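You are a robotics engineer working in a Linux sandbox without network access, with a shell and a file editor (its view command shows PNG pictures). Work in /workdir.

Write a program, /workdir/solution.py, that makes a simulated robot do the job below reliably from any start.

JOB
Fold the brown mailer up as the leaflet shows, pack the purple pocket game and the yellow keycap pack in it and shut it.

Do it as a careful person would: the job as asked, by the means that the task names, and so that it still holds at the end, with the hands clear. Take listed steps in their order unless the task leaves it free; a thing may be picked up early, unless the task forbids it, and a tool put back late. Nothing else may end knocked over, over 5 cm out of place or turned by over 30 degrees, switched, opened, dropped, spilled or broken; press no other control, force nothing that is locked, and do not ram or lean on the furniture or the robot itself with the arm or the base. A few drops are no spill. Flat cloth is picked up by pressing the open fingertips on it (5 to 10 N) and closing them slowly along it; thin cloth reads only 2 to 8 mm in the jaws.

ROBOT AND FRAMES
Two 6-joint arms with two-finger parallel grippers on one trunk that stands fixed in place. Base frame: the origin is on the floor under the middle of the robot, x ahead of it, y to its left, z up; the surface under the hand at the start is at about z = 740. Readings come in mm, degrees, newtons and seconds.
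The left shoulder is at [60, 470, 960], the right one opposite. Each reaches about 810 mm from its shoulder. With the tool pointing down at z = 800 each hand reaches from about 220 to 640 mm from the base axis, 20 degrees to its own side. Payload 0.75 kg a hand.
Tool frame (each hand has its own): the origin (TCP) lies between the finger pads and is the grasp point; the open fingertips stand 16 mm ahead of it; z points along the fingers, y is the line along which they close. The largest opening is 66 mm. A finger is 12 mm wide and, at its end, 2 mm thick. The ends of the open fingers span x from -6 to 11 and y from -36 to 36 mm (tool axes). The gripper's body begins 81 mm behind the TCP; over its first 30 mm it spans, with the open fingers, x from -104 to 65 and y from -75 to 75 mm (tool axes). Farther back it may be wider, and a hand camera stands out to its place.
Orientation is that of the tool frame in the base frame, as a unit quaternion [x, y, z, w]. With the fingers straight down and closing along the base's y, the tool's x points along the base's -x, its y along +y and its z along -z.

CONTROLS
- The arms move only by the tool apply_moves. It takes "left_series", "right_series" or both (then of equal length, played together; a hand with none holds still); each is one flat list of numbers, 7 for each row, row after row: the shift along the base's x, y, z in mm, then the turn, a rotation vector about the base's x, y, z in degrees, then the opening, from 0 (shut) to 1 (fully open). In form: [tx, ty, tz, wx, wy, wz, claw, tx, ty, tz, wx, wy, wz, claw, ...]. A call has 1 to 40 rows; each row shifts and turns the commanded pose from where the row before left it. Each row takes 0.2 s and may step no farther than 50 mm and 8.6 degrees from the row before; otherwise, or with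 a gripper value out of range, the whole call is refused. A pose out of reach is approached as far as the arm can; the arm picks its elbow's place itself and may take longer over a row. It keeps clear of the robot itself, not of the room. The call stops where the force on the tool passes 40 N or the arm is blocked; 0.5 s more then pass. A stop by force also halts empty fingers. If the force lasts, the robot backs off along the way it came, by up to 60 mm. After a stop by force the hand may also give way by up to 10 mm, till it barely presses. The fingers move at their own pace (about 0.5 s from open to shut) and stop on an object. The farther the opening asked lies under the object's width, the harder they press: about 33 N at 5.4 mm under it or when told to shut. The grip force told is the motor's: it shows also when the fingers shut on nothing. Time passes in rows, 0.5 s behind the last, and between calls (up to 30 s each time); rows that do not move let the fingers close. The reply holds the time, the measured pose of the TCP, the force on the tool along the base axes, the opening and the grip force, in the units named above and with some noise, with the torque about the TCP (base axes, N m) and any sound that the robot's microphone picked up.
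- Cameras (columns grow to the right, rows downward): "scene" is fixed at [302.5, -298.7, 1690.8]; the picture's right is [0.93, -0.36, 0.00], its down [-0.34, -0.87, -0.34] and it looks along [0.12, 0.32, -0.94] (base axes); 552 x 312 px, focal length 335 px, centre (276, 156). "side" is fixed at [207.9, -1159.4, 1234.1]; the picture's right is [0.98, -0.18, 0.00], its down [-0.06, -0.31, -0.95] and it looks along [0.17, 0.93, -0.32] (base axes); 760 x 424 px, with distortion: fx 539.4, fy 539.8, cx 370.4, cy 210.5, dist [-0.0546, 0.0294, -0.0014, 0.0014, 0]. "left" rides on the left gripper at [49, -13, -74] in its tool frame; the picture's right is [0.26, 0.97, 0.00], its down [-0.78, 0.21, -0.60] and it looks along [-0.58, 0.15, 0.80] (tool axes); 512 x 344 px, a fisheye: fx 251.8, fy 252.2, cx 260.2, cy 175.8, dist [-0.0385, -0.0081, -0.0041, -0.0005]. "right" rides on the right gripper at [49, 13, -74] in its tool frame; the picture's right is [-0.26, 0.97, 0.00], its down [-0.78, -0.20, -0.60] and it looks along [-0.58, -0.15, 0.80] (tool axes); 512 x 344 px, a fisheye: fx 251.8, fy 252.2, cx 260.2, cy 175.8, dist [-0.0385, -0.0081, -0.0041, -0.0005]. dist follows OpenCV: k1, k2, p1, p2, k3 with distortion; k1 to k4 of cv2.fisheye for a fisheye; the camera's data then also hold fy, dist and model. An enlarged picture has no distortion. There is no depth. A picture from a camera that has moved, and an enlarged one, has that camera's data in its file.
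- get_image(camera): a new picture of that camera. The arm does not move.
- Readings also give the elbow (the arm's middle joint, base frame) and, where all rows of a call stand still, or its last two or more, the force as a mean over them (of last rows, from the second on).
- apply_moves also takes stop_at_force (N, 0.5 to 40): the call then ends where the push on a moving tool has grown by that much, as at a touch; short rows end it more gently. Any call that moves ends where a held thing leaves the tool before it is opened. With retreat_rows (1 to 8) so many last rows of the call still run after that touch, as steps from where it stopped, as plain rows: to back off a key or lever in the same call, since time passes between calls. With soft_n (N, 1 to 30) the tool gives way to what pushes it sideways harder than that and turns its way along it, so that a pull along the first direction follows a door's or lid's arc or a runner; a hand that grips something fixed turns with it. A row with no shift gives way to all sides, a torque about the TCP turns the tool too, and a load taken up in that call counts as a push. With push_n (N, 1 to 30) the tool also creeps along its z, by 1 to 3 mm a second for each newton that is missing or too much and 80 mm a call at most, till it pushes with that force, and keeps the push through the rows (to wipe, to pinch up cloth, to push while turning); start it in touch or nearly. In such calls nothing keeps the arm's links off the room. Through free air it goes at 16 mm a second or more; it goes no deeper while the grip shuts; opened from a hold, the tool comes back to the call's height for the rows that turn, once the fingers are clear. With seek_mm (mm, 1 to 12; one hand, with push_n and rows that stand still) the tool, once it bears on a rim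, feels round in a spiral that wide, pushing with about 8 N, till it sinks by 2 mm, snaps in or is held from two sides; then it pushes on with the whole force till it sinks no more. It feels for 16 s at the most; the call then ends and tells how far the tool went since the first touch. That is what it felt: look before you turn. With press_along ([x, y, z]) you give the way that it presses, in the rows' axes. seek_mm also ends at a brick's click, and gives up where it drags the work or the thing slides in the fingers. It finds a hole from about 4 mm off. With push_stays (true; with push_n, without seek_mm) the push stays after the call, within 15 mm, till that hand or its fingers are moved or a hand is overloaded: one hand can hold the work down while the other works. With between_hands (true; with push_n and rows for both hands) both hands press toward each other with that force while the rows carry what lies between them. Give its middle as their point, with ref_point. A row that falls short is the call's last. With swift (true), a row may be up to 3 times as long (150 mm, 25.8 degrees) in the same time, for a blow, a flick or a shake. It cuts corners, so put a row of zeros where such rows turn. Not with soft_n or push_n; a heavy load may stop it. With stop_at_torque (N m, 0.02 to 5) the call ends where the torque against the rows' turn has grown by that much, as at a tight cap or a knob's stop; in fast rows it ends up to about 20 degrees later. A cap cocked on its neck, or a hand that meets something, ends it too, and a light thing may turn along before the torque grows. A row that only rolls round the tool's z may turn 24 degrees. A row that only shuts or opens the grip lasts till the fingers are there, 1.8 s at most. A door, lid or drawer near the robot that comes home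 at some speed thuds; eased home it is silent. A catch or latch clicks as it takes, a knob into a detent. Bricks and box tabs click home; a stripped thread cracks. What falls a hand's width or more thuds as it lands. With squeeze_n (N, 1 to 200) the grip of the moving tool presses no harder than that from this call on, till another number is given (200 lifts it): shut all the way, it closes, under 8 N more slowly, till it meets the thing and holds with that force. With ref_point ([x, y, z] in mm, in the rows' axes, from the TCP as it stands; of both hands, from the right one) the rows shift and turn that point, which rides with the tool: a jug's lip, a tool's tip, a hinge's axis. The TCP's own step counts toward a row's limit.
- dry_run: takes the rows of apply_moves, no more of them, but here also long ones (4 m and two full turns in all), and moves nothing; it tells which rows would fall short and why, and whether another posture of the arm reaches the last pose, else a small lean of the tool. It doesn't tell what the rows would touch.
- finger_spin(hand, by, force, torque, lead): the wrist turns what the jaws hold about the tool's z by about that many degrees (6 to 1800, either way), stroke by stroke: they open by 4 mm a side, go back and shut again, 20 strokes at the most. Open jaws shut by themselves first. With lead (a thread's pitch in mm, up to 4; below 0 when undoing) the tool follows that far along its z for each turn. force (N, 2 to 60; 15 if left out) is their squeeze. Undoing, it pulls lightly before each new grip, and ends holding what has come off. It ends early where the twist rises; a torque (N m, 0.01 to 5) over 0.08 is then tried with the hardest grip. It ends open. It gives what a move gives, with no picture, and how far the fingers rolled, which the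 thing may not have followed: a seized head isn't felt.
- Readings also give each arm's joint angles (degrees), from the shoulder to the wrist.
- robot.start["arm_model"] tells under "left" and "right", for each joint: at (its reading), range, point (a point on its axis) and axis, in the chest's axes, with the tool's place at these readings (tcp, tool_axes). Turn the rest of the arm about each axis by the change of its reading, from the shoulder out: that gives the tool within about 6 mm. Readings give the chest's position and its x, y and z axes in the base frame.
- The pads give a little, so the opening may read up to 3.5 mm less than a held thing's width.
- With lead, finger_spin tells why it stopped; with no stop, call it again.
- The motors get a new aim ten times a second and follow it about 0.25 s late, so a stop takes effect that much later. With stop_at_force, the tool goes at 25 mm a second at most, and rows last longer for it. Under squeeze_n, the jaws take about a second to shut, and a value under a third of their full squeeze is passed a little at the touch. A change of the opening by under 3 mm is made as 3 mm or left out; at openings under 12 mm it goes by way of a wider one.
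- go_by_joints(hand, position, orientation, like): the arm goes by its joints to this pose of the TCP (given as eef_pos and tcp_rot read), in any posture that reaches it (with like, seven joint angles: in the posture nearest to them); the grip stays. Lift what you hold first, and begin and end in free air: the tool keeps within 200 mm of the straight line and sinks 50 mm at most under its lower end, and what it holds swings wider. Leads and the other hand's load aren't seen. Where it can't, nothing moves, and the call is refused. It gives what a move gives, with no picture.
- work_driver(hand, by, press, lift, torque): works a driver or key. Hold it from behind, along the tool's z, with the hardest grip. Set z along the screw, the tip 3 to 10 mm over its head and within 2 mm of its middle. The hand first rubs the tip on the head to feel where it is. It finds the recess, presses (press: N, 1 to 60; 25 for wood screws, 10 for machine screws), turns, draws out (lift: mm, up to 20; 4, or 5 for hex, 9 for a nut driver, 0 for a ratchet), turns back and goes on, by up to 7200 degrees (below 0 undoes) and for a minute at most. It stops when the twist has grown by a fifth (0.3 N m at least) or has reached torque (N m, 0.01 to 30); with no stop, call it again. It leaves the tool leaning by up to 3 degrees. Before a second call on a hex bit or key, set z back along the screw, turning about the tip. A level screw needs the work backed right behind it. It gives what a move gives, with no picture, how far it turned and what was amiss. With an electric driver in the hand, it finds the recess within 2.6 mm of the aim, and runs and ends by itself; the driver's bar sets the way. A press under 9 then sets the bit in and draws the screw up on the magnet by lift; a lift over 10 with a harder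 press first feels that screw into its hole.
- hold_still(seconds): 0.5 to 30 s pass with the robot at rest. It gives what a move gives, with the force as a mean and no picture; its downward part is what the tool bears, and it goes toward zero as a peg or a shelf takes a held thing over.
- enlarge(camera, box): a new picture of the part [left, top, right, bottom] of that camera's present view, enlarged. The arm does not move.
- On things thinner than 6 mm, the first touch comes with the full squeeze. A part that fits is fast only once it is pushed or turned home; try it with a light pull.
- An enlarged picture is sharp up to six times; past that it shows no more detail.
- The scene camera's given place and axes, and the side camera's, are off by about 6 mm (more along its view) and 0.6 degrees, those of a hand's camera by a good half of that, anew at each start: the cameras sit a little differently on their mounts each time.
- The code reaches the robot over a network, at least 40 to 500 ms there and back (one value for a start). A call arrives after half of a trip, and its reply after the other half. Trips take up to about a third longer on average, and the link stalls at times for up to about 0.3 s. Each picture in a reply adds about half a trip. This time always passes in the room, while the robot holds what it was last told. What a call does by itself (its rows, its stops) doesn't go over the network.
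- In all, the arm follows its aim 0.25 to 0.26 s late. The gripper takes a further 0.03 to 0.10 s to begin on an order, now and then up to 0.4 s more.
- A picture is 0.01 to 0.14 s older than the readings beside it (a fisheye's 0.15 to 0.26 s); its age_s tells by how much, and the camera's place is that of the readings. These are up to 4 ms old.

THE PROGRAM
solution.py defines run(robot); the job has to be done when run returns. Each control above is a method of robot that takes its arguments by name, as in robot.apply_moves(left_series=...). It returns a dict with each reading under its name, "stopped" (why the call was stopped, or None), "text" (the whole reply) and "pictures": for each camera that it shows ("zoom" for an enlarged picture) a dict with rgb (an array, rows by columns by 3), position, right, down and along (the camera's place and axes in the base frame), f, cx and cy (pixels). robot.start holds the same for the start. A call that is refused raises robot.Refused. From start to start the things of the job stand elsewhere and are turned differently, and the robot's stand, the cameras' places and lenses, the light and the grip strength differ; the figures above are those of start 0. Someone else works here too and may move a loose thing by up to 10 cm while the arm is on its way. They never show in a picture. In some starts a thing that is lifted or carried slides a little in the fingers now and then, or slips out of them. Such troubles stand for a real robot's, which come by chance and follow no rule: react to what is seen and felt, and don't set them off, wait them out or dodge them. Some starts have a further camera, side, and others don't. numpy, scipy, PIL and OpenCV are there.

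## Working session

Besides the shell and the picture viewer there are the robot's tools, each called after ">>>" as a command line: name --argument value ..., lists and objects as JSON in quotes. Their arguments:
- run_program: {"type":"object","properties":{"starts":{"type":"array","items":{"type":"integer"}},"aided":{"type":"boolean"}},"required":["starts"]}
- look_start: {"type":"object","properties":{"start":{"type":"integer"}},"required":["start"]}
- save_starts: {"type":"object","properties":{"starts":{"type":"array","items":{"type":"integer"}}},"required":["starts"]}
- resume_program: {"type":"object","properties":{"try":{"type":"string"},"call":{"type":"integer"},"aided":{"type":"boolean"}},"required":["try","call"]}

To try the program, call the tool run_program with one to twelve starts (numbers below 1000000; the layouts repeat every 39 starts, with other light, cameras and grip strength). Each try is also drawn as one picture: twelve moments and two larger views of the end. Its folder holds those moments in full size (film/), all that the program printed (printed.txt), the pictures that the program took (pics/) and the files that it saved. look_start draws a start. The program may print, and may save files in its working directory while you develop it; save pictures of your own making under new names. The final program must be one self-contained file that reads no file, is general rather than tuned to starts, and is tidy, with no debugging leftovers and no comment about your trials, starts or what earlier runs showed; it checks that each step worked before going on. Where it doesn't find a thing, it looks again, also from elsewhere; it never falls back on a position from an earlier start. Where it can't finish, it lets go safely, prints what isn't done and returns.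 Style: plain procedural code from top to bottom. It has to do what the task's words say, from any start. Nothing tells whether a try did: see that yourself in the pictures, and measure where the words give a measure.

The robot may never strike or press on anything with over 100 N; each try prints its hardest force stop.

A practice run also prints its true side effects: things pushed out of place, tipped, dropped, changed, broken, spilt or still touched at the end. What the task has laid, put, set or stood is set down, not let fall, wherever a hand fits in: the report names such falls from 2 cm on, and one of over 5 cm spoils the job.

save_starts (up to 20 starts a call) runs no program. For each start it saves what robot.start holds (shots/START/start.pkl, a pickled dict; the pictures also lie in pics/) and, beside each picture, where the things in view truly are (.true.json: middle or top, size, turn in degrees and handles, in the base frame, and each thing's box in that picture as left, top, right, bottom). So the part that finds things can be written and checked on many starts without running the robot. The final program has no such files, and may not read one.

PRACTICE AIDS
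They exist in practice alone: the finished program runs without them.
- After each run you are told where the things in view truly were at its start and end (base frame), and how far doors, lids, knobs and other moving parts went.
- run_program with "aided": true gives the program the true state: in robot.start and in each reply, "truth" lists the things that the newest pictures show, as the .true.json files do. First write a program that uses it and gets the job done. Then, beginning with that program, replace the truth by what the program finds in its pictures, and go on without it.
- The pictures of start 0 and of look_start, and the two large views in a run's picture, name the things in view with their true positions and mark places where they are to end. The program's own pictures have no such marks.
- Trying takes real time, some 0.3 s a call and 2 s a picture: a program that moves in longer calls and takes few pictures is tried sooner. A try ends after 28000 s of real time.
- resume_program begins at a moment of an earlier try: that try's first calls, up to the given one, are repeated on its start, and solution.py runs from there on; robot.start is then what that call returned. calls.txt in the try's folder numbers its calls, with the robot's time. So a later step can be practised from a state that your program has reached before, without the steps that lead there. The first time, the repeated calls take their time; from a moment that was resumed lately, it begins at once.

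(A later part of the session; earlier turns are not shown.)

>>> run_program --starts '[1,12,27,23]' --aided true

```text
start 1: the program ran to its end; ended at 909 s after 384 calls; force stops 0; side effects: none; picture: runs/077_start1/film.png
truly, at the start (base frame, mm): brown mailer middle [292.0, -172.0, 741.0], turned -72.0 degrees; purple pocket game middle [256.0, 206.0, 748.0], turned -117.0 degrees; brown mailer inside top [296.0, -171.0, 743.0], turned -72.0 degrees; yellow keycap pack middle [287.0, -443.0, 748.0], turned 126.0 degrees; brown mailer left wall top middle [247.0, -35.0, 741.0], turned to 0.0 degrees (shut 90.0, open 0.0); brown mailer left inner wall middle [237.0, -6.0, 741.0], turned to 0.0 degrees (shut 90.0, open 0.0); brown mailer left back ear middle [335.0, -49.0, 741.0], turned to 0.0 degrees (shut 90.0, open 0.0); brown mailer left outer wall middle [257.0, -66.0, 741.0], turned to -0.0 degrees (shut 90.0, open 0.0); brown mailer right inner wall middle [348.0, -338.0, 741.0], turned to 0.0 degrees (shut 90.0, open 0.0); brown mailer right wall top middle [338.0, -308.0, 741.0], turned to 0.0 degrees (shut 90.0, open 0.0); brown mailer left lid wing middle [416.0, -33.0, 741.0], turned to 0.0 degrees (shut 90.0, open 0.0); brown mailer left front ear middle [184.0, -100.0, 741.0], turned to -0.0 degrees (shut 90.0, open 0.0); brown mailer back wall middle [369.0, -146.0, 741.0], turned to -0.0 degrees (shut 90.0, open 0.0); brown mailer right outer wall middle [328.0, -278.0, 741.0], turned to -0.0 degrees (shut 90.0, open 0.0); brown mailer right back ear middle [400.0, -244.0, 741.0], turned to 0.0 degrees (shut 90.0, open 0.0); brown mailer right front ear middle [249.0, -295.0, 741.0], turned to -0.0 degrees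 (shut 90.0, open 0.0)
truly, at the end (base frame, mm): brown mailer middle [398.0, -7.0, 741.0], turned -93.0 degrees; purple pocket game middle [400.0, -8.0, 751.0], turned -93.0 degrees; brown mailer inside top [402.0, -7.0, 743.0], turned -93.0 degrees; yellow keycap pack middle [403.0, -9.0, 768.0], turned -93.0 degrees; brown mailer right wall top middle [393.0, -87.0, 798.0], turned to 93.9 degrees (shut 90.0, open 0.0); brown mailer left wall top middle [402.0, 74.0, 798.0], turned to 94.2 degrees (shut 90.0, open 0.0); brown mailer right front ear middle [363.0, -85.0, 769.0], turned to 89.4 degrees (shut 90.0, open 0.0); brown mailer right outer wall middle [393.0, -90.0, 770.0], turned to 89.5 degrees (shut 90.0, open 0.0); brown mailer left front ear middle [373.0, 75.0, 769.0], turned to 89.4 degrees (shut 90.0, open 0.0); brown mailer right inner wall middle [393.0, -83.0, 770.0], turned to 85.4 degrees (shut 90.0, open 0.0); brown mailer left outer wall middle [403.0, 77.0, 770.0], turned to 89.5 degrees (shut 90.0, open 0.0); brown mailer right lid wing middle [394.0, -78.0, 775.0], turned to 92.4 degrees (shut 90.0, open 0.0); brown mailer right back ear middle [422.0, -88.0, 768.0], turned to 89.5 degrees (shut 90.0, open 0.0); brown mailer left inner wall middle [402.0, 70.0, 770.0], turned to 85.1 degrees (shut 90.0, open 0.0); brown mailer left lid wing middle [403.0, 66.0, 775.0], turned to 88.9 degrees (shut 90.0, open 0.0); brown mailer left back ear middle [431.0, 72.0, 768.0], turned to 89.5 degrees (shut 90.0, open 0.0)
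truly, parts that move: brown mailer left wall top turns from 90 (shut) to 0 (open) degrees: 0 at the start, -0.3 to 98.9 on the way, 94.2 at the end; brown mailer left inner wall turns from 90 (shut) to 0 (open) degrees: 0 at the start, 0 to 108.2 on the way, 85.1 at the end; brown mailer left back ear turns from 90 (shut) to 0 (open) degrees: 0 at the start, -41 to 161.3 on the way, 89.5 at the end; brown mailer left outer wall turns from 90 (shut) to 0 (open) degrees: -0 at the start, -0.3 to 90.5 on the way, 89.5 at the end; brown mailer right inner wall turns from 90 (shut) to 0 (open) degrees: 0 at the start, -0.1 to 109.5 on the way, 85.4 at the end; brown mailer right wall top turns from 90 (shut) to 0 (open) degrees: 0 at the start, -0.4 to 99 on the way, 93.9 at the end; brown mailer left lid wing turns from 90 (shut) to 0 (open) degrees: 0 at the start, 0 to 151.9 on the way, 88.9 at the end; brown mailer left front ear turns from 90 (shut) to 0 (open) degrees: -0 at the start, -30 to 158.6 on the way, 89.4 at the end
DONE retries {} ['scene', 'right', 'left', 'side'] right

start 12: the program ran to its end; ended at 1232 s after 522 calls; force stops 5, the hardest at 43 N; side effects: none; picture: runs/077_start12/film.png
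truly, at the start (base frame, mm): brown mailer middle [384.0, -27.0, 741.0], turned -56.0 degrees; purple pocket game middle [378.0, 184.0, 748.0], turned -2.0 degrees; brown mailer inside top [387.0, -24.0, 743.0], turned -56.0 degrees; yellow keycap pack middle [386.0, -367.0, 748.0], turned -178.0 degrees; brown mailer left outer wall middle [321.0, 67.0, 741.0], turned to -0.0 degrees (shut 90.0, open 0.0); brown mailer right front ear middle [375.0, -156.0, 741.0], turned to -0.0 degrees (shut 90.0, open 0.0); brown mailer left wall top middle [304.0, 93.0, 741.0], turned to 0.0 degrees (shut 90.0, open 0.0); brown mailer left back ear middle [393.0, 103.0, 741.0], turned to 0.0 degrees (shut 90.0, open 0.0); brown mailer front wall middle [317.0, -71.0, 741.0], turned to 0.0 degrees (shut 90.0, open 0.0); brown mailer left inner wall middle [286.0, 119.0, 741.0], turned to 0.0 degrees (shut 90.0, open 0.0); brown mailer left front ear middle [260.0, 15.0, 741.0], turned to -0.0 degrees (shut 90.0, open 0.0); brown mailer back wall middle [451.0, 19.0, 741.0], turned to -0.0 degrees (shut 90.0, open 0.0); brown mailer right outer wall middle [446.0, -120.0, 741.0], turned to -0.0 degrees (shut 90.0, open 0.0); brown mailer left lid wing middle [466.0, 140.0, 741.0], turned to 0.0 degrees (shut 90.0, open 0.0); brown mailer right wall top middle [464.0, -146.0, 741.0], turned to 0.0 degrees (shut 90.0, open 0.0); brown mailer right inner wall middle [481.0, -172.0, 741.0], turned to 0.0 degrees (shut 90.0, open 0.0)
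truly, at the end (base frame, mm): brown mailer middle [293.0, -14.0, 741.0], turned -96.0 degrees; purple pocket game middle [308.0, 36.0, 751.0], turned 84.0 degrees; brown mailer inside top [297.0, -14.0, 743.0], turned -96.0 degrees; yellow keycap pack middle [305.0, 42.0, 768.0], turned 84.0 degrees; brown mailer left wall top middle [305.0, 99.0, 793.0], turned to 40.9 degrees (shut 90.0, open 0.0); brown mailer left lid wing middle [326.0, 57.0, 846.0], turned to 86.1 degrees (shut 90.0, open 0.0); brown mailer left inner wall middle [302.0, 71.0, 799.0], turned to 76.5 degrees (shut 90.0, open 0.0); brown mailer right lid wing middle [311.0, -93.0, 846.0], turned to 76.5 degrees (shut 90.0, open 0.0); brown mailer left outer wall middle [303.0, 84.0, 766.0], turned to 57.3 degrees (shut 90.0, open 0.0); brown mailer left back ear middle [331.0, 64.0, 769.0], turned to 86.6 degrees (shut 90.0, open 0.0); brown mailer left front ear middle [272.0, 69.0, 768.0], turned to 87.5 degrees (shut 90.0, open 0.0); brown mailer right wall top middle [286.0, -94.0, 798.0], turned to 94.0 degrees (shut 90.0, open 0.0); brown mailer right back ear middle [315.0, -97.0, 769.0], turned to 89.6 degrees (shut 90.0, open 0.0); brown mailer tuck flap middle [307.0, -15.0, 905.0], turned to 67.4 degrees (shut 90.0, open 0.0); brown mailer right outer wall middle [285.0, -97.0, 770.0], turned to 89.5 degrees (shut 90.0, open 0.0); brown mailer lid middle [339.0, -18.0, 849.0], turned to 8.8 degrees (shut 90.0, open 0.0)
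truly, parts that move: brown mailer left outer wall turns from 90 (shut) to 0 (open) degrees: -0 at the start, -0.2 to 90.4 on the way, 57.3 at the end; brown mailer right front ear turns from 90 (shut) to 0 (open) degrees: -0 at the start, -29.1 to 161.4 on the way, 89.7 at the end; brown mailer left wall top turns from 90 (shut) to 0 (open) degrees: 0 at the start, -0.5 to 98.9 on the way, 40.9 at the end; brown mailer left back ear turns from 90 (shut) to 0 (open) degrees: 0 at the start, -37 to 157.7 on the way, 86.6 at the end; brown mailer front wall turns from 90 (shut) to 0 (open) degrees: 0 at the start, 0 to 149 on the way, 90.9 at the end; brown mailer left inner wall turns from 90 (shut) to 0 (open) degrees: 0 at the start, 0 to 111.2 on the way, 76.5 at the end; brown mailer left front ear turns from 90 (shut) to 0 (open) degrees: -0 at the start, -29.1 to 161.1 on the way, 87.5 at the end; brown mailer back wall turns from 90 (shut) to 0 (open) degrees: -0 at the start, -0.1 to 151.1 on the way, 90 at the end
FAILED in 8: <run_path>.Stuck: the lid panel would not fold retries {'swing_back:BA': 2, 'fold_in:rw': 2, 'shut_lid:LI': 4} ['scene', 'right', 'left', 'side'] left

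start 27: the program ran to its end; ended at 330 s after 123 calls; force stops 0; side effects: mailer right side is still touched; picture: runs/077_start27/film.png
truly, at the start (base frame, mm): brown mailer middle [232.0, -96.0, 741.0], turned -76.0 degrees; purple pocket game middle [262.0, 258.0, 748.0], turned -12.0 degrees; brown mailer inside top [236.0, -95.0, 743.0], turned -76.0 degrees; yellow keycap pack middle [331.0, -368.0, 748.0], turned -13.0 degrees; brown mailer left lid wing middle [366.0, 33.0, 741.0], turned to 0.0 degrees (shut 90.0, open 0.0); brown mailer left back ear middle [285.0, 23.0, 741.0], turned to 0.0 degrees (shut 90.0, open 0.0); brown mailer lid middle [388.0, -57.0, 741.0], turned to -0.0 degrees (shut 90.0, open 0.0); brown mailer back wall middle [311.0, -77.0, 741.0], turned to -0.0 degrees (shut 90.0, open 0.0); brown mailer tuck flap middle [461.0, -39.0, 741.0], turned to -0.0 degrees (shut 90.0, open 0.0); brown mailer left outer wall middle [205.0, 12.0, 741.0], turned to -0.0 degrees (shut 90.0, open 0.0); brown mailer right inner wall middle [275.0, -266.0, 741.0], turned to 0.0 degrees (shut 90.0, open 0.0); brown mailer left wall top middle [197.0, 43.0, 741.0], turned to 0.0 degrees (shut 90.0, open 0.0); brown mailer left inner wall middle [190.0, 73.0, 741.0], turned to 0.0 degrees (shut 90.0, open 0.0); brown mailer right wall top middle [268.0, -236.0, 741.0], turned to 0.0 degrees (shut 90.0, open 0.0); brown mailer right back ear middle [335.0, -177.0, 741.0], turned to 0.0 degrees (shut 90.0, open 0.0); brown mailer right outer wall middle [260.0, -205.0, 741.0], turned to -0.0 degrees (shut 90.0, open 0.0)
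truly, at the end (base frame, mm): brown mailer middle [272.0, 56.0, 742.0], turned -83.0 degrees; purple pocket game middle [383.0, 423.0, 748.0], turned 90.0 degrees; brown mailer inside top [276.0, 57.0, 743.0], turned -83.0 degrees; yellow keycap pack middle [385.0, -429.0, 748.0], turned 90.0 degrees; brown mailer right wall top middle [289.0, -87.0, 741.0], turned to 1.6 degrees (shut 90.0, open 0.0); brown mailer right inner wall middle [293.0, -118.0, 742.0], turned to -0.0 degrees (shut 90.0, open 0.0); brown mailer right outer wall middle [285.0, -55.0, 741.0], turned to -0.2 degrees (shut 90.0, open 0.0); brown mailer right back ear middle [363.0, -36.0, 742.0], turned to 0.0 degrees (shut 90.0, open 0.0); brown mailer right front ear middle [205.0, -56.0, 742.0], turned to 0.0 degrees (shut 90.0, open 0.0); brown mailer back wall middle [352.0, 66.0, 742.0], turned to -0.1 degrees (shut 90.0, open 0.0); brown mailer right lid wing middle [443.0, -16.0, 742.0], turned to 0.0 degrees (shut 90.0, open 0.0); brown mailer front wall middle [192.0, 46.0, 741.0], turned to 0.0 degrees (shut 90.0, open 0.0); brown mailer left inner wall middle [250.0, 230.0, 742.0], turned to -0.0 degrees (shut 90.0, open 0.0); brown mailer left back ear middle [338.0, 168.0, 742.0], turned to 0.3 degrees (shut 90.0, open 0.0); brown mailer left wall top middle [254.0, 199.0, 742.0], turned to -0.0 degrees (shut 90.0, open 0.0); brown mailer lid middle [431.0, 76.0, 742.0], turned to 0.0 degrees (shut 90.0, open 0.0)
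truly, parts that move: brown mailer left lid wing turns from 90 (shut) to 0 (open) degrees: 0 at the start, 0 to 34.8 on the way, 10.4 at the end; brown mailer left back ear turns from 90 (shut) to 0 (open) degrees: 0 at the start, 0 to 0.3 on the way, 0.3 at the end; brown mailer lid turns from 90 (shut) to 0 (open) degrees: -0 at the start, -0 to 0.1 on the way, 0 at the end; brown mailer back wall turns from 90 (shut) to 0 (open) degrees: -0 at the start, -0.1 to 0.1 on the way, -0.1 at the end; brown mailer tuck flap turns from 90 (shut) to 0 (open) degrees: -0 at the start, -0 to 0.3 on the way, 0.3 at the end; brown mailer left outer wall turns from 90 (shut) to 0 (open) degrees: -0 at the start, -0 to -0 on the way, -0 at the end; brown mailer right inner wall turns from 90 (shut) to 0 (open) degrees: 0 at the start, 0 to 0 on the way, -0 at the end; brown mailer left wall top turns from 90 (shut) to 0 (open) degrees: 0 at the start, 0 to 0 on the way, -0 at the end
FAILED in 2: <run_path>.Stuck: the back panel would not fold retries {'swing_back:BA': 4} ['scene', 'right', 'left', 'side'] left

start 23: the program ran to its end; ended at 1175 s after 436 calls; force stops 0; side effects: none; picture: runs/077_start23/film.png
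truly, at the start (base frame, mm): brown mailer middle [250.0, 110.0, 741.0], turned -67.0 degrees; purple pocket game middle [312.0, 340.0, 748.0], turned -73.0 degrees; brown mailer inside top [254.0, 112.0, 743.0], turned -67.0 degrees; yellow keycap pack middle [324.0, -281.0, 748.0], turned 144.0 degrees; brown mailer right inner wall middle [318.0, -51.0, 741.0], turned to 0.0 degrees (shut 90.0, open 0.0); brown mailer right wall top middle [306.0, -22.0, 741.0], turned to 0.0 degrees (shut 90.0, open 0.0); brown mailer right outer wall middle [294.0, 7.0, 741.0], turned to -0.0 degrees (shut 90.0, open 0.0); brown mailer left lid wing middle [362.0, 258.0, 741.0], turned to 0.0 degrees (shut 90.0, open 0.0); brown mailer right back ear middle [363.0, 46.0, 741.0], turned to 0.0 degrees (shut 90.0, open 0.0); brown mailer right front ear middle [217.0, -16.0, 741.0], turned to -0.0 degrees (shut 90.0, open 0.0); brown mailer tuck flap middle [468.0, 202.0, 741.0], turned to -0.0 degrees (shut 90.0, open 0.0); brown mailer right lid wing middle [434.0, 87.0, 741.0], turned to 0.0 degrees (shut 90.0, open 0.0); brown mailer left back ear middle [283.0, 236.0, 741.0], turned to 0.0 degrees (shut 90.0, open 0.0); brown mailer lid middle [398.0, 172.0, 741.0], turned to -0.0 degrees (shut 90.0, open 0.0); brown mailer back wall middle [325.0, 142.0, 741.0], turned to -0.0 degrees (shut 90.0, open 0.0); brown mailer front wall middle [176.0, 79.0, 741.0], turned to 0.0 degrees (shut 90.0, open 0.0)
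truly, at the end (base frame, mm): brown mailer middle [386.0, -11.0, 741.0], turned -93.0 degrees; purple pocket game middle [393.0, -12.0, 751.0], turned -93.0 degrees; brown mailer inside top [390.0, -12.0, 743.0], turned -93.0 degrees; yellow keycap pack middle [384.0, -14.0, 768.0], turned 85.0 degrees; brown mailer right wall top middle [382.0, -91.0, 798.0], turned to 94.5 degrees (shut 90.0, open 0.0); brown mailer right outer wall middle [382.0, -95.0, 770.0], turned to 89.5 degrees (shut 90.0, open 0.0); brown mailer right front ear middle [352.0, -90.0, 769.0], turned to 89.4 degrees (shut 90.0, open 0.0); brown mailer left wall top middle [391.0, 69.0, 798.0], turned to 90.7 degrees (shut 90.0, open 0.0); brown mailer right inner wall middle [382.0, -88.0, 770.0], turned to 84.8 degrees (shut 90.0, open 0.0); brown mailer right lid wing middle [383.0, -83.0, 775.0], turned to 92.2 degrees (shut 90.0, open 0.0); brown mailer right back ear middle [411.0, -93.0, 768.0], turned to 89.5 degrees (shut 90.0, open 0.0); brown mailer left front ear middle [361.0, 70.0, 769.0], turned to 89.4 degrees (shut 90.0, open 0.0); brown mailer left outer wall middle [391.0, 72.0, 770.0], turned to 89.5 degrees (shut 90.0, open 0.0); brown mailer left inner wall middle [390.0, 65.0, 770.0], turned to 88.6 degrees (shut 90.0, open 0.0); brown mailer left lid wing middle [391.0, 59.0, 776.0], turned to 94.5 degrees (shut 90.0, open 0.0); brown mailer left back ear middle [420.0, 67.0, 768.0], turned to 89.5 degrees (shut 90.0, open 0.0)
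truly, parts that move: brown mailer right inner wall turns from 90 (shut) to 0 (open) degrees: 0 at the start, 0 to 109.4 on the way, 84.8 at the end; brown mailer right wall top turns from 90 (shut) to 0 (open) degrees: 0 at the start, -0.2 to 99.2 on the way, 94.5 at the end; brown mailer right outer wall turns from 90 (shut) to 0 (open) degrees: -0 at the start, -0.3 to 90.5 on the way, 89.5 at the end; brown mailer left lid wing turns from 90 (shut) to 0 (open) degrees: 0 at the start, -5.9 to 161.2 on the way, 94.5 at the end; brown mailer right back ear turns from 90 (shut) to 0 (open) degrees: 0 at the start, -38.5 to 157.9 on the way, 89.5 at the end; brown mailer right front ear turns from 90 (shut) to 0 (open) degrees: -0 at the start, -34.6 to 159.6 on the way, 89.4 at the end; brown mailer tuck flap turns from 90 (shut) to 0 (open) degrees: -0 at the start, -0 to 122.8 on the way, 88.1 at the end; brown mailer right lid wing turns from 90 (shut) to 0 (open) degrees: 0 at the start, 0 to 157.6 on the way, 92.2 at the end
DONE retries {'shut_lid:LI': 2} ['scene', 'right', 'left', 'side'] left
```

```bash
cd /workdir/dev; cat ../runs/077_start27/log.txt; echo; cut -c1-170 ../runs/077_start12/log.txt
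```

```text
  pack poc True [262.  260.1  77.8] 0.91 867 true ([262.0, 258.0, 748.0], 78.0)
  pack key True [ 331.4 -364.3   76.7] 0.73 613 true ([331.0, -368.0, 748.0], 77.0)
  pack poc True [261.5 259.3  77.5] 0.90 242 true ([262.0, 258.0, 748.0], 78.0)
  pack key True [ 329.5 -363.2   76.9] 0.89 182 true ([331.0, -368.0, 748.0], 77.0)
CK 0 43 t 117.2
edge 150.0 room [np.float64(542.0), np.float64(530.0)]
  L1 [232 -94  14] h544 d[0.1 2.3 0.1] t0 
  L2 [234 -92  14] h523 d[-0.8  2.2  0.2] t0 
slide r [267.  65.   8.]
  L3 [259  56  11] h572 d[-0.4  1.5 -0.2] t0 
slide r [267.  65.   8.]
  L4 [265  61   9] h581 d[-0.4  2.3 -0.5] t0 
CK 1 69 t 163.3
  L5 [264  61   9] h650 d[-0.6  1.9  0.4] t0 
  L6 [265  61   9] h641 d[-0.4  2.1  0.4] t0 
swing_back l back @77
hook l left wing @77
  L7 [269  59   8] h636 d[-0.4  2.4 -0.2] t0 
  L8 [270  59   7] h644 d[-0.   1.7  0.3] t0 BA 0/0
swing_back l back @96
  L9 [270  58   7] h640 d[-0.5  2.5  0.2] t0 BA 0/0
swing_back l back @105
  L10 [271  58   7] h645 d[-0.1  2.4  0.1] t0 BA 0/0
swing_back l back @114
  L11 [271  58   7] h642 d[-0.7  2.3 -0.1] t0 BA 0/0
Traceback (most recent call last):
  File "solution.py", line 1705, in run
    JOB[k][1](st); ck(st,str(k))
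    ~~~~~~~~~^^^^
  File "solution.py", line 1533, in raise_back
    do_step(state, state["lead"], "side", swing_back, {"back": (60, 100)}, choices)
    ~~~~~~~^^^^^^^^^^^^^^^^^^^^^^^^^^^^^^^^^^^^^^^^^^^^^^^^^^^^^^^^^^^^^^^^^^^^^^^^
  File "solution.py", line 1689, in do_step
    return _do(st,hand,kind,act,wanted,choices)
  File "solution.py", line 1078, in do_step
    raise Stuck("the " + name + " panel would not fold")
<run_path>.Stuck: the back panel would not fold


  pack poc True [378.1 184.7  88.5] 0.95 930 true ([378.0, 184.0, 748.0], 88.0)
  pack key True [ 388.  -366.6   91.4] 0.91 711 true ([386.0, -367.0, 748.0], 92.0)
  pack poc True [379.2 185.2  88.7] 0.74 146 true ([378.0, 184.0, 748.0], 88.0)
  pack key True [ 389.1 -366.5   92.4] 0.92 105 true ([386.0, -367.0, 748.0], 92.0)
CK 0 43 t 100.6
edge 214.0 room [np.float64(560.0), np.float64(558.0)]
  L1 [385 -27  34] h741 d[ 1.  -0.2 -0.1] t0 
  L2 [386 -28  34] h725 d[ 1.7 -1.  -0.2] t0 
slide l [300.  65.   8.]
  L3 [312  57  13] h667 d[ 0.7 -1.5 -0. ] t0 
slide l [300.  65.   8.]
  L4 [309  60  12] h656 d[ 1.  -2.2  0.3] t0 
slide l [300.  65.   8.]
  L5 [311  60  13] h662 d[ 1.6 -1.5 -0.3] t0 
slide l [300.  65.   8.]
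  L6 [307  61  11] h649 d[ 0.8 -0.9  0.4] t0 
CK 1 77 t 148.1
  L7 [307  63  11] h554 d[ 2.  -0.3  0.5] t0 
  L8 [307  63  11] h555 d[1.2 0.2 0.5] t0 
swing_back l back @85
hook l left wing @85
  L9 [311  63  10] h551 d[ 1.6 -0.4  0.1] t0 
  L10 [315  61   8] h552 d[ 1.3 -0.6  0.2] t0 BA 0/0
swing_back l back @104
slide r [396.   0.   0.]
  L11 [380   1  -2] h563 d[1.8 0.1 0.6] t0 LI 5/9
  L12 [380   1  -3] h546 d[1.1 0.  0.3] t0 BA 80/78 lw 4/6
CK 2 122 t 270.5
  L13 [378   3  -3] h532 d[ 1.1 -0.3  0.6] t0 
  L14 [378   3  -3] h507 d[ 1.3 -0.1  0.6] t0 
hook l front @133
  L15 [378   2  -3] h501 d[0.9 0.2 0.5] t0 
press_back l back @143
  L16 [378   2  -3] h448 d[0.5 0.  0.6] t0 rbe -12/-16 BA 89/88 lw 4/7
press_front l front @151
  L17 [379   1  -4] h510 d[1.6 0.5 0.4] t0 rbe -12/-16 rfe -8/-12 FR 86/87 lw 4/7 lfe -8/-12
CK 3 160 t 373.4
fold_in l left front ear @160
  L18 [379   1  -3] h449 d[2.2 0.2 0.6] t0 rbe -12/-15 rfe -8/-12 lw 4/7
fold_in l left back ear @173
  L19 [379   1  -3] h521 d[1.5 0.1 0.5] t0 rbe -12/-15 rfe -8/-12 lw 4/7
  L20 [378   1  -4] h596 d[ 1.  -0.1  0.3] t0 lw 4/7
  L21 [378   1  -4] h553 d[ 1.3 -0.2  0.4] t0 lw 4/7
fold_in r right front ear @198
  L22 [379   1  -3] h543 d[ 1.2  0.4 -0.2] t0 lw 4/7 rfe 91/94
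fold_in r right back ear @211
  L23 [378   2  -4] h583 d[ 1.4 -0.1  0.5] t0 lw 4/7 rbe 91/93
CK 4 224 t 528.3
  L24 [378   2  -4] h596 d[ 1.4 -0.2 -0.6] t0 lw 4/7
  L25 [378   2  -4] h571 d[ 1.3  0.  -0.5] t0 lw 4/7
roll_side r right outer @234
hook r right inner @234
  L26 [378   5  -3] h577 d[2.  1.2 0. ] t0 lbe 93/89 lw 4/7
   STOP 250 stopped in row 3 (right hand): the held thing left the tool; the commanded pose is now the
   HEARD 254 click, click
  L27 [380   6  -1] h542 d[1.6 0.1 0.8] t0 lbe 93/89 ri 98/98
  L28 [379   4  -1] h516 d[ 1.3  0.2 -0.2] t0 lbe 93/89
  L29 [379   4  -1] h495 d[ 1.1 -0.1 -0.4] t0 lbe 93/89
roll_side l left outer @269
hook l left inner @269
  L30 [379   3  -2] h500 d[ 1.3  0.7 -0.1] t0 lbe 93/89
  L31 [380   0  -3] h473 d[ 1.9 -1.8 -0.4] t0 li 98/105 lfe 95/89 lo 86/89
CK 5 296 t 725.6
  pack poc True [379.7 424.9   0.1] 0.88 171 true ([379.0, 426.0, 748.0], 0.0)
  L32 [381   3  -3] h623 d[ 1.5  0.5 -0.4] t0 lfe 95/89
  held poc h 71 shift [ 1.2  0.2 -1.7] [ 0.5 -2.4 -0.4] est-true [ 0.  -0.7 -0.1] 1 @309
  pack key True [ 383.6 -423.2   -0.8] 0.96 182 true ([381.0, -425.0, 748.0], 179.0)
  L33 [379  14  -4] h498 d[ 2.   0.2 -0. ] t0 lt 80/53 li 98/62 lo 86/51 lfe 95/88 lbe 93/88
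  held key h 59 shift [ 0.4  0.8 -1.6] [0.1 0.5 0.6] est-true [ 2.   1.1 -1.2] 0 @327
CK 6 332 t 809.5
  L34 [379  14  -4] h397 d[ 1.7 -0.2 -0.3] t0 lfe 95/88 li 98/62
  L35 [379  13  -5] h404 d[1.3 0.4 0.3] t0 rt 81/94 ri 98/85 lfe 95/88 li 98/62
fold_flap l flap @340
  L36 [379  13  -5] h420 d[2.3 0.7 0. ] t0 rt 81/95 ri 98/84 FL 69/68 lfe 95/88 li 98/62
fold_in l left wing @351
  L37 [379  12  -5] h432 d[1.8 0.7 0.1] t0 rt 81/94 ri 98/84 LI -3/0 lfe 95/88 lw 91/87
  L38 [378  12  -5] h488 d[1.  0.8 0.1] t0 li 98/62 lt 80/56 lw 91/87 lfe 95/88 lo 86/51 lbe 93/88 rt 81/94 ri 98/84
  L39 [378  12  -5] h469 d[0.9 0.6 0.2] t0 li 98/85 lfe 95/102 lt 80/35 lo 86/55 lbe 93/102 lw 91/87 rt 81/94 ri 98/84
fold_in r right wing @373
  L40 [358   6 -18] h547 d[1.7 0.8 0.2] t0 li 98/83 lt 80/37 lfe 95/122 lo 86/60 lw 91/87 lbe 93/119 LI 3/1 rt 81/94 ri 98/84
fold_in r right wing @385
  L41 [361   8 -16] h495 d[1.4 1.  0.4] t0 li 98/82 lfe 95/119 lt 80/37 lo 86/62 lw 91/87 lbe 93/111 LI 1/1 rt 81/94 ri 98/84
CK 7 397 t 969.8
  L42 [361   8 -16] h506 d[1.3 0.8 0.4] t0 li 98/67 lt 80/51 lw 91/87 lo 86/52 rt 81/94
  L43 [362   8 -16] h501 d[1.8 1.5 0.5] t0 li 98/67 lt 80/53 lo 86/51 lw 91/87 lbe 93/89 rt 81/94 ri 98/84
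shut_lid r lid @407
   STOP 414 stopped in row 5 (right hand): the force on the tool passed its limit at 40 N (the reading
  L44 [336   6 -31] h497 d[2.  0.5 0.3] t0 li 98/77 lt 80/43 lo 86/53 lw 91/87 LI 7/9 FL 67/75 rw 89/92 rt 81/94
  L45 [336   6 -31] h498 d[2.  0.6 0.4] t0 li 98/75 lw 91/87 lt 80/44 lo 86/51 FL 67/75 rt 81/94
  L46 [336   5 -31] h500 d[2.2 0.5 0.5] t0 li 98/75 lt 80/45 lo 86/51 lw 91/87 FL 67/75 rt 81/94
shut_lid r lid @429
   STOP 435 stopped in row 7 (right hand): the force on the tool passed its limit at 40 N (the reading
  L47 [305  16 -50] h395 d[3.2 1.3 0.2] t0 li 98/78 lt 80/42 lo 86/52 lw 91/87 LI 14/10 FL 71/75 rw 89/92 rt 81/94
  L48 [305  16 -50] h411 d[3.  1.4 0.3] t0 li 98/77 lw 91/87 lt 80/43 lo 86/52 FL 71/75 LI 14/10 rt 81/94
  L49 [306  18 -51] h399 d[ 3.3  2.7 -0.8] t2 li 98/71 lt 80/49 lo 86/50 lw 91/87 lbe 93/88 LI 14/10 FL 71/75 rt 81/94
shut_lid r lid @450
   STOP 457 stopped in row 5 (right hand): the force on the tool passed its limit at 43 N (the reading
  L50 [297  49 -72] h312 d[25.   7.1  0.9] t0 li 98/79 lt 80/41 lo 86/51 lw 91/87 LI 29/11 FL 70/75 rw 89/92 rt 81/94
  L51 [296  49 -72] h316 d[24.   6.9 -0. ] t0 li 98/78 lt 80/42 lw 91/87 lo 86/51 LI 29/11 FL 70/75 rt 81/94
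  L52 [312  57 -71] h157 d[50.1 18.6 -1.3] t27 li 98/69 lt 80/52 lfe 95/89 lo 86/45 lw 91/84 lbe 93/87 LI 29/8 FL 70/75 rt 81/94
  L53 [301  52 -72] h182 d[38.4 13.8 -1. ] t25 lw 91/84 li 98/69 lt 80/51 lfe 95/89 lo 86/47 lbe 93/87 LI 29/8 rt 81/94
  L54 [301  52 -72] h182 d[38.3 13.6 -0.9] t25 lw 91/84 li 98/69 lt 80/51 lfe 95/89 lo 86/47 lbe 93/87 LI 29/8 rt 81/94
  L55 [293  49 -72] h197 d[29.  11.6 -1.7] t27 li 98/70 lt 80/52 lfe 95/88 lo 86/45 lw 91/84 lbe 93/86 LI 29/8 ri 98/84
  L56 [292  46 -72] h188 d[27.6 10.4 -0.8] t24 li 98/74 lt 80/48 lfe 95/89 lo 86/46 lbe 93/87 LI 29/9 rt 81/94
  L57 [301  49 -72] h187 d[33.1 12.4 -1.3] t31 li 98/74 lfe 95/89 lt 80/47 lo 86/46 lbe 93/87 LI 29/9 FL 70/93 rt 81/94
shut_lid r lid @498
   STOP 508 stopped in row 8 (left hand): the force on the tool passed its limit at 40 N (the readings
   STOP 509 stopped in row 15 (left hand): the force on the tool passed its limit at 40 N (the reading
  L58 [323 -48 -96] h208 d[ 29.7 -33.6 -90. ] t0 lt 80/40 lw 91/86 rw 89/76 li 98/76 lo 86/57 rt 81/94 lbe 93/86 lfe 95/87 ri 98/85 FL 70/67 LI 71/8
Traceback (most recent call last):
  File "solution.py", line 1705, in run
    JOB[k][1](st); ck(st,str(k))
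    ~~~~~~~~~^^^^
  File "solution.py", line 1577, in close
    do_step(state, "right", "edge", shut_lid, {"lid": (83, 100), "flap": (80, 100)}, choices)
    ~~~~~~~^^^^^^^^^^^^^^^^^^^^^^^^^^^^^^^^^^^^^^^^^^^^^^^^^^^^^^^^^^^^^^^^^^^^^^^^^^^^^^^^^^
  File "solution.py", line 1689, in do_step
    return _do(st,hand,kind,act,wanted,choices)
  File "solution.py", line 1078, in do_step
    raise Stuck("the " + name + " panel would not fold")
<run_path>.Stuck: the lid panel would not fold
```

```bash
cd /workdir/dev; cat tr.py; python3 tr.py 077_start27 77 106 lw L B -l; echo; python3 tr.py 077_start12 85 112 lw L B -l
```

```text
import pickle,sys,glob,numpy as np
exec(open('/workdir/dev/p1_model.py').read()); np.set_printoptions(suppress=True,linewidth=220)
o=pickle.load(open(sorted(glob.glob('/workdir/runs/%s*'%sys.argv[1]))[0]+'/out.pkl','rb'))
a,b=int(sys.argv[2]),int(sys.argv[3]); keep=sys.argv[4:]
for n,(name,moved,H,txt,tp,stop,heard,pl) in o['trace'].items():
    if a<=n<=b:
        Mi=inverse(on_table(pl if tp is None else tp)); s=''
        for h,(P,w,f) in H.items():
            if ('-l' in keep and h=='left') or ('-r' in keep and h=='right'): continue
            P=Mi@P; s+=' %s%s%s w%.0f f%s'%(h[0].upper() if h in moved else h[0],carry(P,(0,w/2,0)).round().astype(int),carry(P,(0,-w/2,0)).round().astype(int) if w>5 else '',w,np.round(f).astype(int))
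        parts=txt.split('] ',1)[-1].split()
        print(n,' '.join(s.split()),None if tp is None else tp.astype(int),' '.join(p for p in parts[1:] if not keep or p.split(':')[0] in keep or p[0]=='t'),stop and stop[:50] or '',heard or '')
78 r[ 32 -133 2][ -28 -132 2] w60 f[ 3 8 18] [265  59   9] t0  
79 r[ 32 -133 2][ -28 -132 2] w60 f[ 2 7 18] [265  59   9] t0  
80 r[ 32 -134 2][ -28 -133 1] w60 f[ 2 9 17] [265  59   9] t0  
81 r[ 31 -133 2][ -29 -132 2] w60 f[-4 0 23] [267  58   9] t0 lw:34  
82 r[ 32 -133 2][ -28 -133 2] w60 f[-2 2 20] [268  58   8] t0 lw:32  
83 r[ 32 -132 2][ -29 -132 2] w60 f[-1 1 20] [269  57   8] t0 lw:13  
84 r[ 32 -132 2][ -29 -132 2] w60 f[-1 2 20] [269  57   8] t0  
88 r[ 31 -133 1][ -29 -133 1] w60 f[-2 3 21] [269  57   8] t0 lw:13  
89 r[ 31 -133 1][ -29 -133 1] w60 f[-1 2 21] [269  57   8] t0 lw:13  
90 r[ 33 -132 2][ -28 -133 2] w60 f[ 0 1 21] [270  57   7] t0 lw:10  
91 r[ 33 -132 2][ -28 -133 2] w60 f[-2 2 20] [270  57   7] t0 lw:10  
92 r[ 33 -132 2][ -28 -133 2] w60 f[ 0 1 20] [270  57   7] t0 lw:10  
93 r[ 33 -132 2][ -28 -133 2] w60 f[-2 1 21] [270  57   7] t0  
97 r[ 33 -132 2][ -28 -133 2] w60 f[-2 1 21] [270  57   7] t0 lw:10  
98 r[ 33 -132 2][ -28 -133 2] w60 f[-2 2 20] [270  57   7] t0 lw:10  
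99 r[ 32 -132 2][ -29 -133 2] w60 f[-1 1 21] [271  57   7] t0 lw:10  
100 r[ 32 -132 2][ -29 -133 2] w60 f[ 0 1 22] [271  57   7] t0 lw:10  
101 r[ 32 -131 2][ -28 -132 2] w60 f[-2 1 20] [271  56   7] t0 lw:10  
102 r[ 32 -131 2][ -28 -132 2] w60 f[-2 0 20] [271  56   7] t0  
106 r[ 32 -131 2][ -28 -132 2] w60 f[-1 1 21] [271  56   7] t0 lw:10  

86 r[ 35 -134 3][ -25 -134 2] w59 f[ 4 4 21] [306  63  11] t0  
87 r[ 34 -135 2][ -25 -135 2] w59 f[ 3 4 21] [306  63  11] t0  
88 r[ 35 -135 2][ -25 -135 2] w59 f[ 4 5 18] [306  63  11] t0  
89 r[ 33 -136 2][ -27 -135 2] w59 f[ 2 2 22] [308  63  11] t0 lw:32  
90 r[ 36 -135 2][ -24 -135 2] w59 f[ 2 3 20] [308  63  10] t0 lw:32  
91 r[ 34 -135 2][ -26 -136 2] w59 f[ 1 2 22] [309  63  10] t0 lw:13  
92 r[ 34 -135 2][ -25 -136 2] w59 f[ 2 1 19] [309  63  10] t0  
96 r[ 34 -135 3][ -25 -135 3] w59 f[ 2 1 20] [309  63  10] t0 lw:13  
97 r[ 34 -135 3][ -25 -136 3] w59 f[ 0 0 20] [309  63  10] t0 lw:13  
98 r[ 35 -134 2][ -24 -136 2] w59 f[-2 -4 26] [313  62   8] t0 lw:11  
99 r[ 34 -134 2][ -25 -137 2] w59 f[-2 -4 25] [314  62   8] t0 lw:21  
100 r[ 34 -134 2][ -25 -137 2] w59 f[ 0 -2 23] [314  62   8] t0 lw:14  
101 r[ 34 -134 2][ -25 -137 2] w59 f[ 0 -1 22] [314  62   8] t0  
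105 r[ 34 -134 2][ -25 -137 2] w59 f[ 0 -1 21] [314  62   8] t0 lw:14  
106 r[ 34 -134 2][ -25 -137 2] w59 f[ 1 -1 21] [314  62   8] t0 lw:14  
107 r[ 34 -134 2][ -25 -137 2] w59 f[ 0 -1 22] [314  62   8] t1 lw:26  
108 r[ 34 -134 2][ -25 -137 2] w59 f[ 1 -1 21] [314  62   8] t0 lw:42  
109 r[ 34 -135 2][ -25 -137 2] w59 f[ 2 -2 21] [311  62   9] t1 L:10  
110 R[ 64 -140 3][ 5 -142 2] w59 f[ 6 -6 23] [378   1  -3] t0 L:9 lw:2  
```

```bash
cd /workdir/dev; python3 tr.py 077_start12 243 258 ro rt ri -r; echo;  python3 tr.py 077_start12 269 320 lo lt li -l; grep -c HEARD ../runs/07*/log.txt; cut -c1-150 ../runs/077_start23/log.txt | sed -n '/CK 4/,$p'
```

```text
245 l[-1 68 2][ -1 127 5] w60 f[ 3 -1 16] [376   4  -3] t0 ri:13  
246 l[-2 67 2][ -2 127 5] w60 f[ 2 0 17] [377   5  -3] t0 ro:90 rt:39 ri:31  
247 l[-2 67 2][ -2 127 5] w60 f[ 1 -1 17] [377   5  -3] t0 ro:90 rt:64 ri:33  
248 l[ 0 68 2][ 1 127 5] w59 f[ 2 1 17] [377   5  -2] t0 ro:90 rt:89 ri:30  
249 l[-1 68 2][ -1 128 4] w59 f[ 1 1 18] [378   5  -2] t0 ro:90 rt:98 ri:39  
250 l[-2 68 1][ -1 128 4] w60 f[-2 2 3] [378   6  -2] t0 ro:90 rt:98 ri:43 stopped in row 3 (right hand): the held thing left 
251 L[-1 68 1][ 0 127 4] w59 f[ 1 3 21] [378   6  -2] t0 ro:90 rt:98 ri:44  
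252 l[-1 68 1][ 0 127 4] w60 f[ 2 1 16] [378   6  -2] t0 ro:89 rt:69 ri:109  
253 l[-1 68 1][ 0 127 4] w60 f[ 1 1 18] [378   6  -2] t0 ro:89 rt:80 ri:100  
254 l[-1 68 1][ 0 127 4] w60 f[ 0 0 18] [378   6  -2] t0 ro:89 rt:80 ri:99  click, click
255 l[-1 68 1][ 0 127 4] w59 f[ 0 2 19] [378   6  -2] t0 ro:89 rt:80 ri:98  
256 l[-1 68 1][ 0 127 4] w60 f[ 0 1 19] [378   6  -2] t0 ri:98  

270 r[ -2 -128 4][ -2 -67 2] w60 f[ 2 2 15] [378   4  -2] t0 lt:1  
271 r[ -2 -127 5][ -2 -67 2] w60 f[ 2 2 15] [378   4  -2] t0  
272 r[ -1 -127 4][ -1 -67 1] w60 f[ 3 2 15] [377   4  -2] t0 li:1  
273 r[ -3 -127 3][ -3 -67 1] w60 f[ 1 0 18] [378   3  -2] t0 lt:0 li:31  
274 r[ -3 -127 4][ -3 -67 1] w60 f[ 2 -1 18] [378   3  -2] t0 lt:0 li:30  
275 r[ -3 -126 4][ -3 -67 1] w60 f[ 2 0 18] [378   2  -2] t0 li:12  
276 r[ -3 -126 4][ -3 -67 1] w60 f[ 1 1 17] [378   2  -2] t0  
280 r[ -3 -126 4][ -3 -67 1] w60 f[ 1 0 16] [378   2  -2] t0 li:12  
281 r[ -1 -126 4][ -2 -67 1] w60 f[ 1 0 17] [378   2  -3] t0 lo:90 lt:39 li:33  
282 r[ -1 -126 4][ -2 -67 1] w60 f[ 0 -1 18] [378   2  -3] t0 lo:90 lt:65 li:34  
283 r[ -1 -126 4][ -2 -67 1] w60 f[ 1 0 17] [378   2  -3] t0 lo:90 lt:89 li:32  
284 r[ -1 -126 4][ -2 -67 1] w60 f[ 1 0 17] [378   2  -3] t0 lo:90 lt:98 li:39  
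285 r[ -1 -126 4][ -2 -67 1] w60 f[ 0 0 17] [378   2  -3] t0 lo:90 lt:98 li:43  
286 r[ -1 -127 4][ -2 -68 1] w60 f[ 2 0 17] [378   2  -3] t0 lo:89 lt:71 li:102  
287 r[ -1 -128 4][ -2 -68 1] w60 f[ 2 1 17] [378   2  -3] t0 lo:89 lt:71 li:103  
288 r[ 0 -127 4][ -2 -68 1] w60 f[ 3 1 16] [378   2  -3] t0 lo:89 lt:70 li:104  
289 r[ -1 -126 4][ -2 -67 1] w60 f[ 2 1 18] [378   2  -3] t0 lo:89 lt:70 li:105  
290 r[ -1 -127 4][ -2 -67 1] w60 f[ 1 0 17] [378   2  -3] t0 lo:89 lt:69 li:105  
291 r[ -1 -127 4][ -2 -67 1] w60 f[ 2 -1 18] [378   2  -3] t0 lo:89 li:105  
295 R[ -3 -182 129][ -5 -122 126] w60 f[ 0 -1 -2] [379   2  -3] t0 lt:70  
296 R[ -60 -257 173][ 4 -270 169] w66 f[4 2 1] [379   2  -3] t0 lo:89 lt:70 li:105  
297 r[ -61 -258 172][ 3 -271 168] w66 f[2 1 0] [379   2  -3] t0 lt:70  
301 r[ -61 -258 172][ 3 -271 168] w66 f[2 0 0] [379   2  -3] t0 lo:89  
302 r[ -61 -258 172][ 3 -271 168] w66 f[1 1 0] [379   2  -3] t0 lo:89  
303 r[ -61 -258 172][ 3 -271 168] w66 f[1 1 0] [379   2  -3] t0 lo:89  
307 r[ -61 -258 172][ 3 -271 167] w66 f[1 0 0] [379   2  -3] t0 lo:89 lt:70 li:105  
308 r[ -61 -258 172][ 3 -271 167] w66 f[ 1 0 -1] [379   2  -3] t0 lo:89 lt:70 li:105  
310 r[ -61 -258 172][ 3 -271 167] w66 f[ 2 0 -1] [379   2  -3] t0 lo:89 lt:70 li:105  
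311 r[ -61 -259 172][ 3 -272 168] w66 f[0 0 0] [379   3  -3] t0 lo:83 lt:57 li:73  
312 r[ -54 -270 172][ 11 -283 168] w66 f[ 0 -1 0] [377  14  -4] t0 li:62  
313 r[ -54 -270 172][ 11 -283 168] w66 f[0 0 0] [377  14  -4] t0 lo:51 lt:53 li:62  
314 r[ -54 -270 172][ 11 -283 168] w66 f[0 0 0] [377  14  -4] t0 lo:51 lt:53 li:62  
315 R[ 29 -406 65][ 34 -472 65] w66 f[-2 0 0] [377  14  -4] t0 lo:51 lt:53 li:62  
319 R[ 34 -403 4][ 38 -469 4] w66 f[ 0 1 -2] [377  14  -4] t0 lo:51 lt:53 li:62  
320 R[ 37 -414 6][ 40 -457 6] w42 f[1 1 0] [377  14  -4] t0 lo:51 lt:53 li:62  
../runs/073_start1/log.txt:0
../runs/073_start12/log.txt:0
../runs/073_start21/log.txt:2
../runs/073_start22/log.txt:2
../runs/074_start1/log.txt:0
../runs/074_start13/log.txt:2
../runs/074_start24/log.txt:2
../runs/074_start27/log.txt:2
../runs/074_start33/log.txt:2
../runs/074_start36/log.txt:2
../runs/075_start24/log.txt:0
../runs/076_start36/log.txt:0
../runs/077_start1/log.txt:2
../runs/077_start12/log.txt:1
../runs/077_start23/log.txt:2
../runs/077_start27/log.txt:0
CK 4 203 t 540.4
  L20 [381   3  -1] h644 d[ 1.3  0.8 -0.2] t0 lfe 91/95
  L21 [382   4  -1] h603 d[ 1.6  2.5 -0.2] t0 lfe 91/95
roll_side r right outer @213
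hook r right inner @213
  L22 [382   4  -1] h627 d[1.8 2.1 0.2] t0 lfe 91/95
  L23 [383   5   0] h558 d[ 1.8  1.1 -0.2] t0 lfe 91/95 ri 98/101 ro 90/89
  L24 [383   4   0] h591 d[ 1.8  0.5 -0.1] t0 lfe 91/95
  L25 [383   4   0] h596 d[ 1.7  0.5 -0.1] t0 lfe 91/95
roll_side l left outer @248
hook l left inner @248
  L26 [382   2  -1] h570 d[1.2 0.6 0.2] t0 lfe 91/95
   STOP 264 stopped in row 3 (left hand): the held thing left the tool; the commanded pose is now the 
   HEARD 269 click, click
  L27 [384   0  -2] h511 d[ 1.6 -0.3 -0.2] t0 li 98/98 lbe 93/89
CK 5 276 t 759.9
  pack poc True [381.7 423.1   0.5] 0.89 236 true ([379.0, 423.0, 748.0], 1.0)
  L28 [383   1  -2] h666 d[ 1.3  0.6 -0.2] t0 
  held poc h 77 shift [-0.3 -0.7 -0.3] [ 0.6 -2.7  0.2] est-true [ 1.5  0.2 -1.8] 0 @289
  pack key True [ 381.1 -423.1    0.1] 0.91 243 true ([382.0, -427.0, 748.0], 0.0)
  L29 [384   0  -2] h572 d[ 1.7 -0.1 -0.1] t0 lbe 93/89
  held key h 84 shift [ 2.3 -0.1 -2.9] [ 0.   0.5 -0.5] est-true [ 0.2  2.2 -1.9] 0 @307
CK 6 312 t 854.1
  L30 [384   0  -2] h567 d[ 1.8 -0.1 -0. ] t0 
   HEARD 317 click, click
  L31 [385  -1  -3] h542 d[2.2 0.1 0. ] t0 rt 79/95 ri 98/85
fold_flap l flap @320
  L32 [385  -2  -3] h561 d[ 1.7  0.2 -0.2] t0 rt 79/95 ri 98/84 FL 64/68
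fold_in l left wing @331
  L33 [384  -3  -3] h561 d[ 1.1 -0.9  0.1] t0 rt 79/95 ri 98/84 LI 0/0 FL 64/67
  L34 [384  -2  -3] h614 d[ 1.9 -0.1 -0.2] t0 lw 86/94 lbe 93/89 FL 64/67 rt 79/95 ri 98/84
  L35 [384  -2  -3] h600 d[ 1.  -0.1 -0.1] t0 lt 81/94 li 98/86 lw 86/94 FL 64/67 rt 79/94 ri 98/84
fold_in r right wing @353
  L36 [383  -2  -3] h602 d[ 1.4 -0.1 -0.9] t0 lt 81/94 li 98/85 lw 86/94 LI 0/-1 rt 79/94 ri 98/84
CK 7 365 t 998.6
  L37 [383  -2  -3] h597 d[ 1.  0. -1.] t0 lt 81/93 lw 86/94 li 98/85 lbe 93/89 rw 97/92 rt 79/94
  L38 [384   1  -3] h582 d[ 1.7  3.2 -0.6] t2 lt 81/95 li 98/85 lbe 93/89 lw 86/94 rt 79/94 ri 98/84
shut_lid r lid @375
   STOP 382 stopped in row 9 (right hand): the held thing left the tool; the commanded pose is now the
   STOP 383 stopped in row 4 (right hand): the held thing left the tool; the commanded pose is now the
   STOP 389 stopped in row 5 (right hand): the held thing left the tool; the commanded pose is now the
  L39 [384   4  -4] h704 d[ 1.3  0.7 -0.5] t0 lt 81/94 rt 79/94 lw 86/94 rw 97/92 li 98/85 ri 98/84 lbe 93/89
  L40 [384   2  -3] h628 d[ 1.4  0.6 -0.2] t0 lt 81/94 lw 86/94 li 98/85 lbe 93/89 rw 97/92 rt 79/94
  L41 [386  -3  -3] h609 d[ 1.5  0.7 -0.1] t0 lt 81/93 lw 86/94 li 98/85 lbe 93/89 FL 104/100 LI 66/73 rw 97/92 rt 79/94
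  L42 [386  -3  -3] h634 d[ 1.7  0.5 -0.2] t0 lt 81/93 lw 86/94 li 98/85 lbe 93/89 FL 104/100 LI 66/73 rw 97/92 rt 79/94
  L43 [387  -6  -3] h632 d[ 1.1  1.6 -0.4] t1 lt 81/90 lw 86/94 li 98/88 lbe 93/89 rw 97/92 rt 79/94
  L44 [387  -7  -3] h622 d[ 0.9  0.6 -0.4] t0 lw 86/94 lt 81/90 li 98/88 lbe 93/89 rw 97/92 rt 79/94
  L45 [388 -10  -3] h557 d[ 1.1  0.9 -0.5] t1 lt 81/90 lw 86/94 li 98/88 lbe 93/89 LI 66/81 FL 104/96 rw 97/92 rt 79/94
shut_lid r lid @424
  L46 [387 -11  -4] h748 d[ 1.4  0.  -0.6] t0 rt 79/94 lt 81/90 ri 98/84 rw 97/92 li 98/88 lw 86/94 lbe 93/89
CK 8 436 t 1172.8
```

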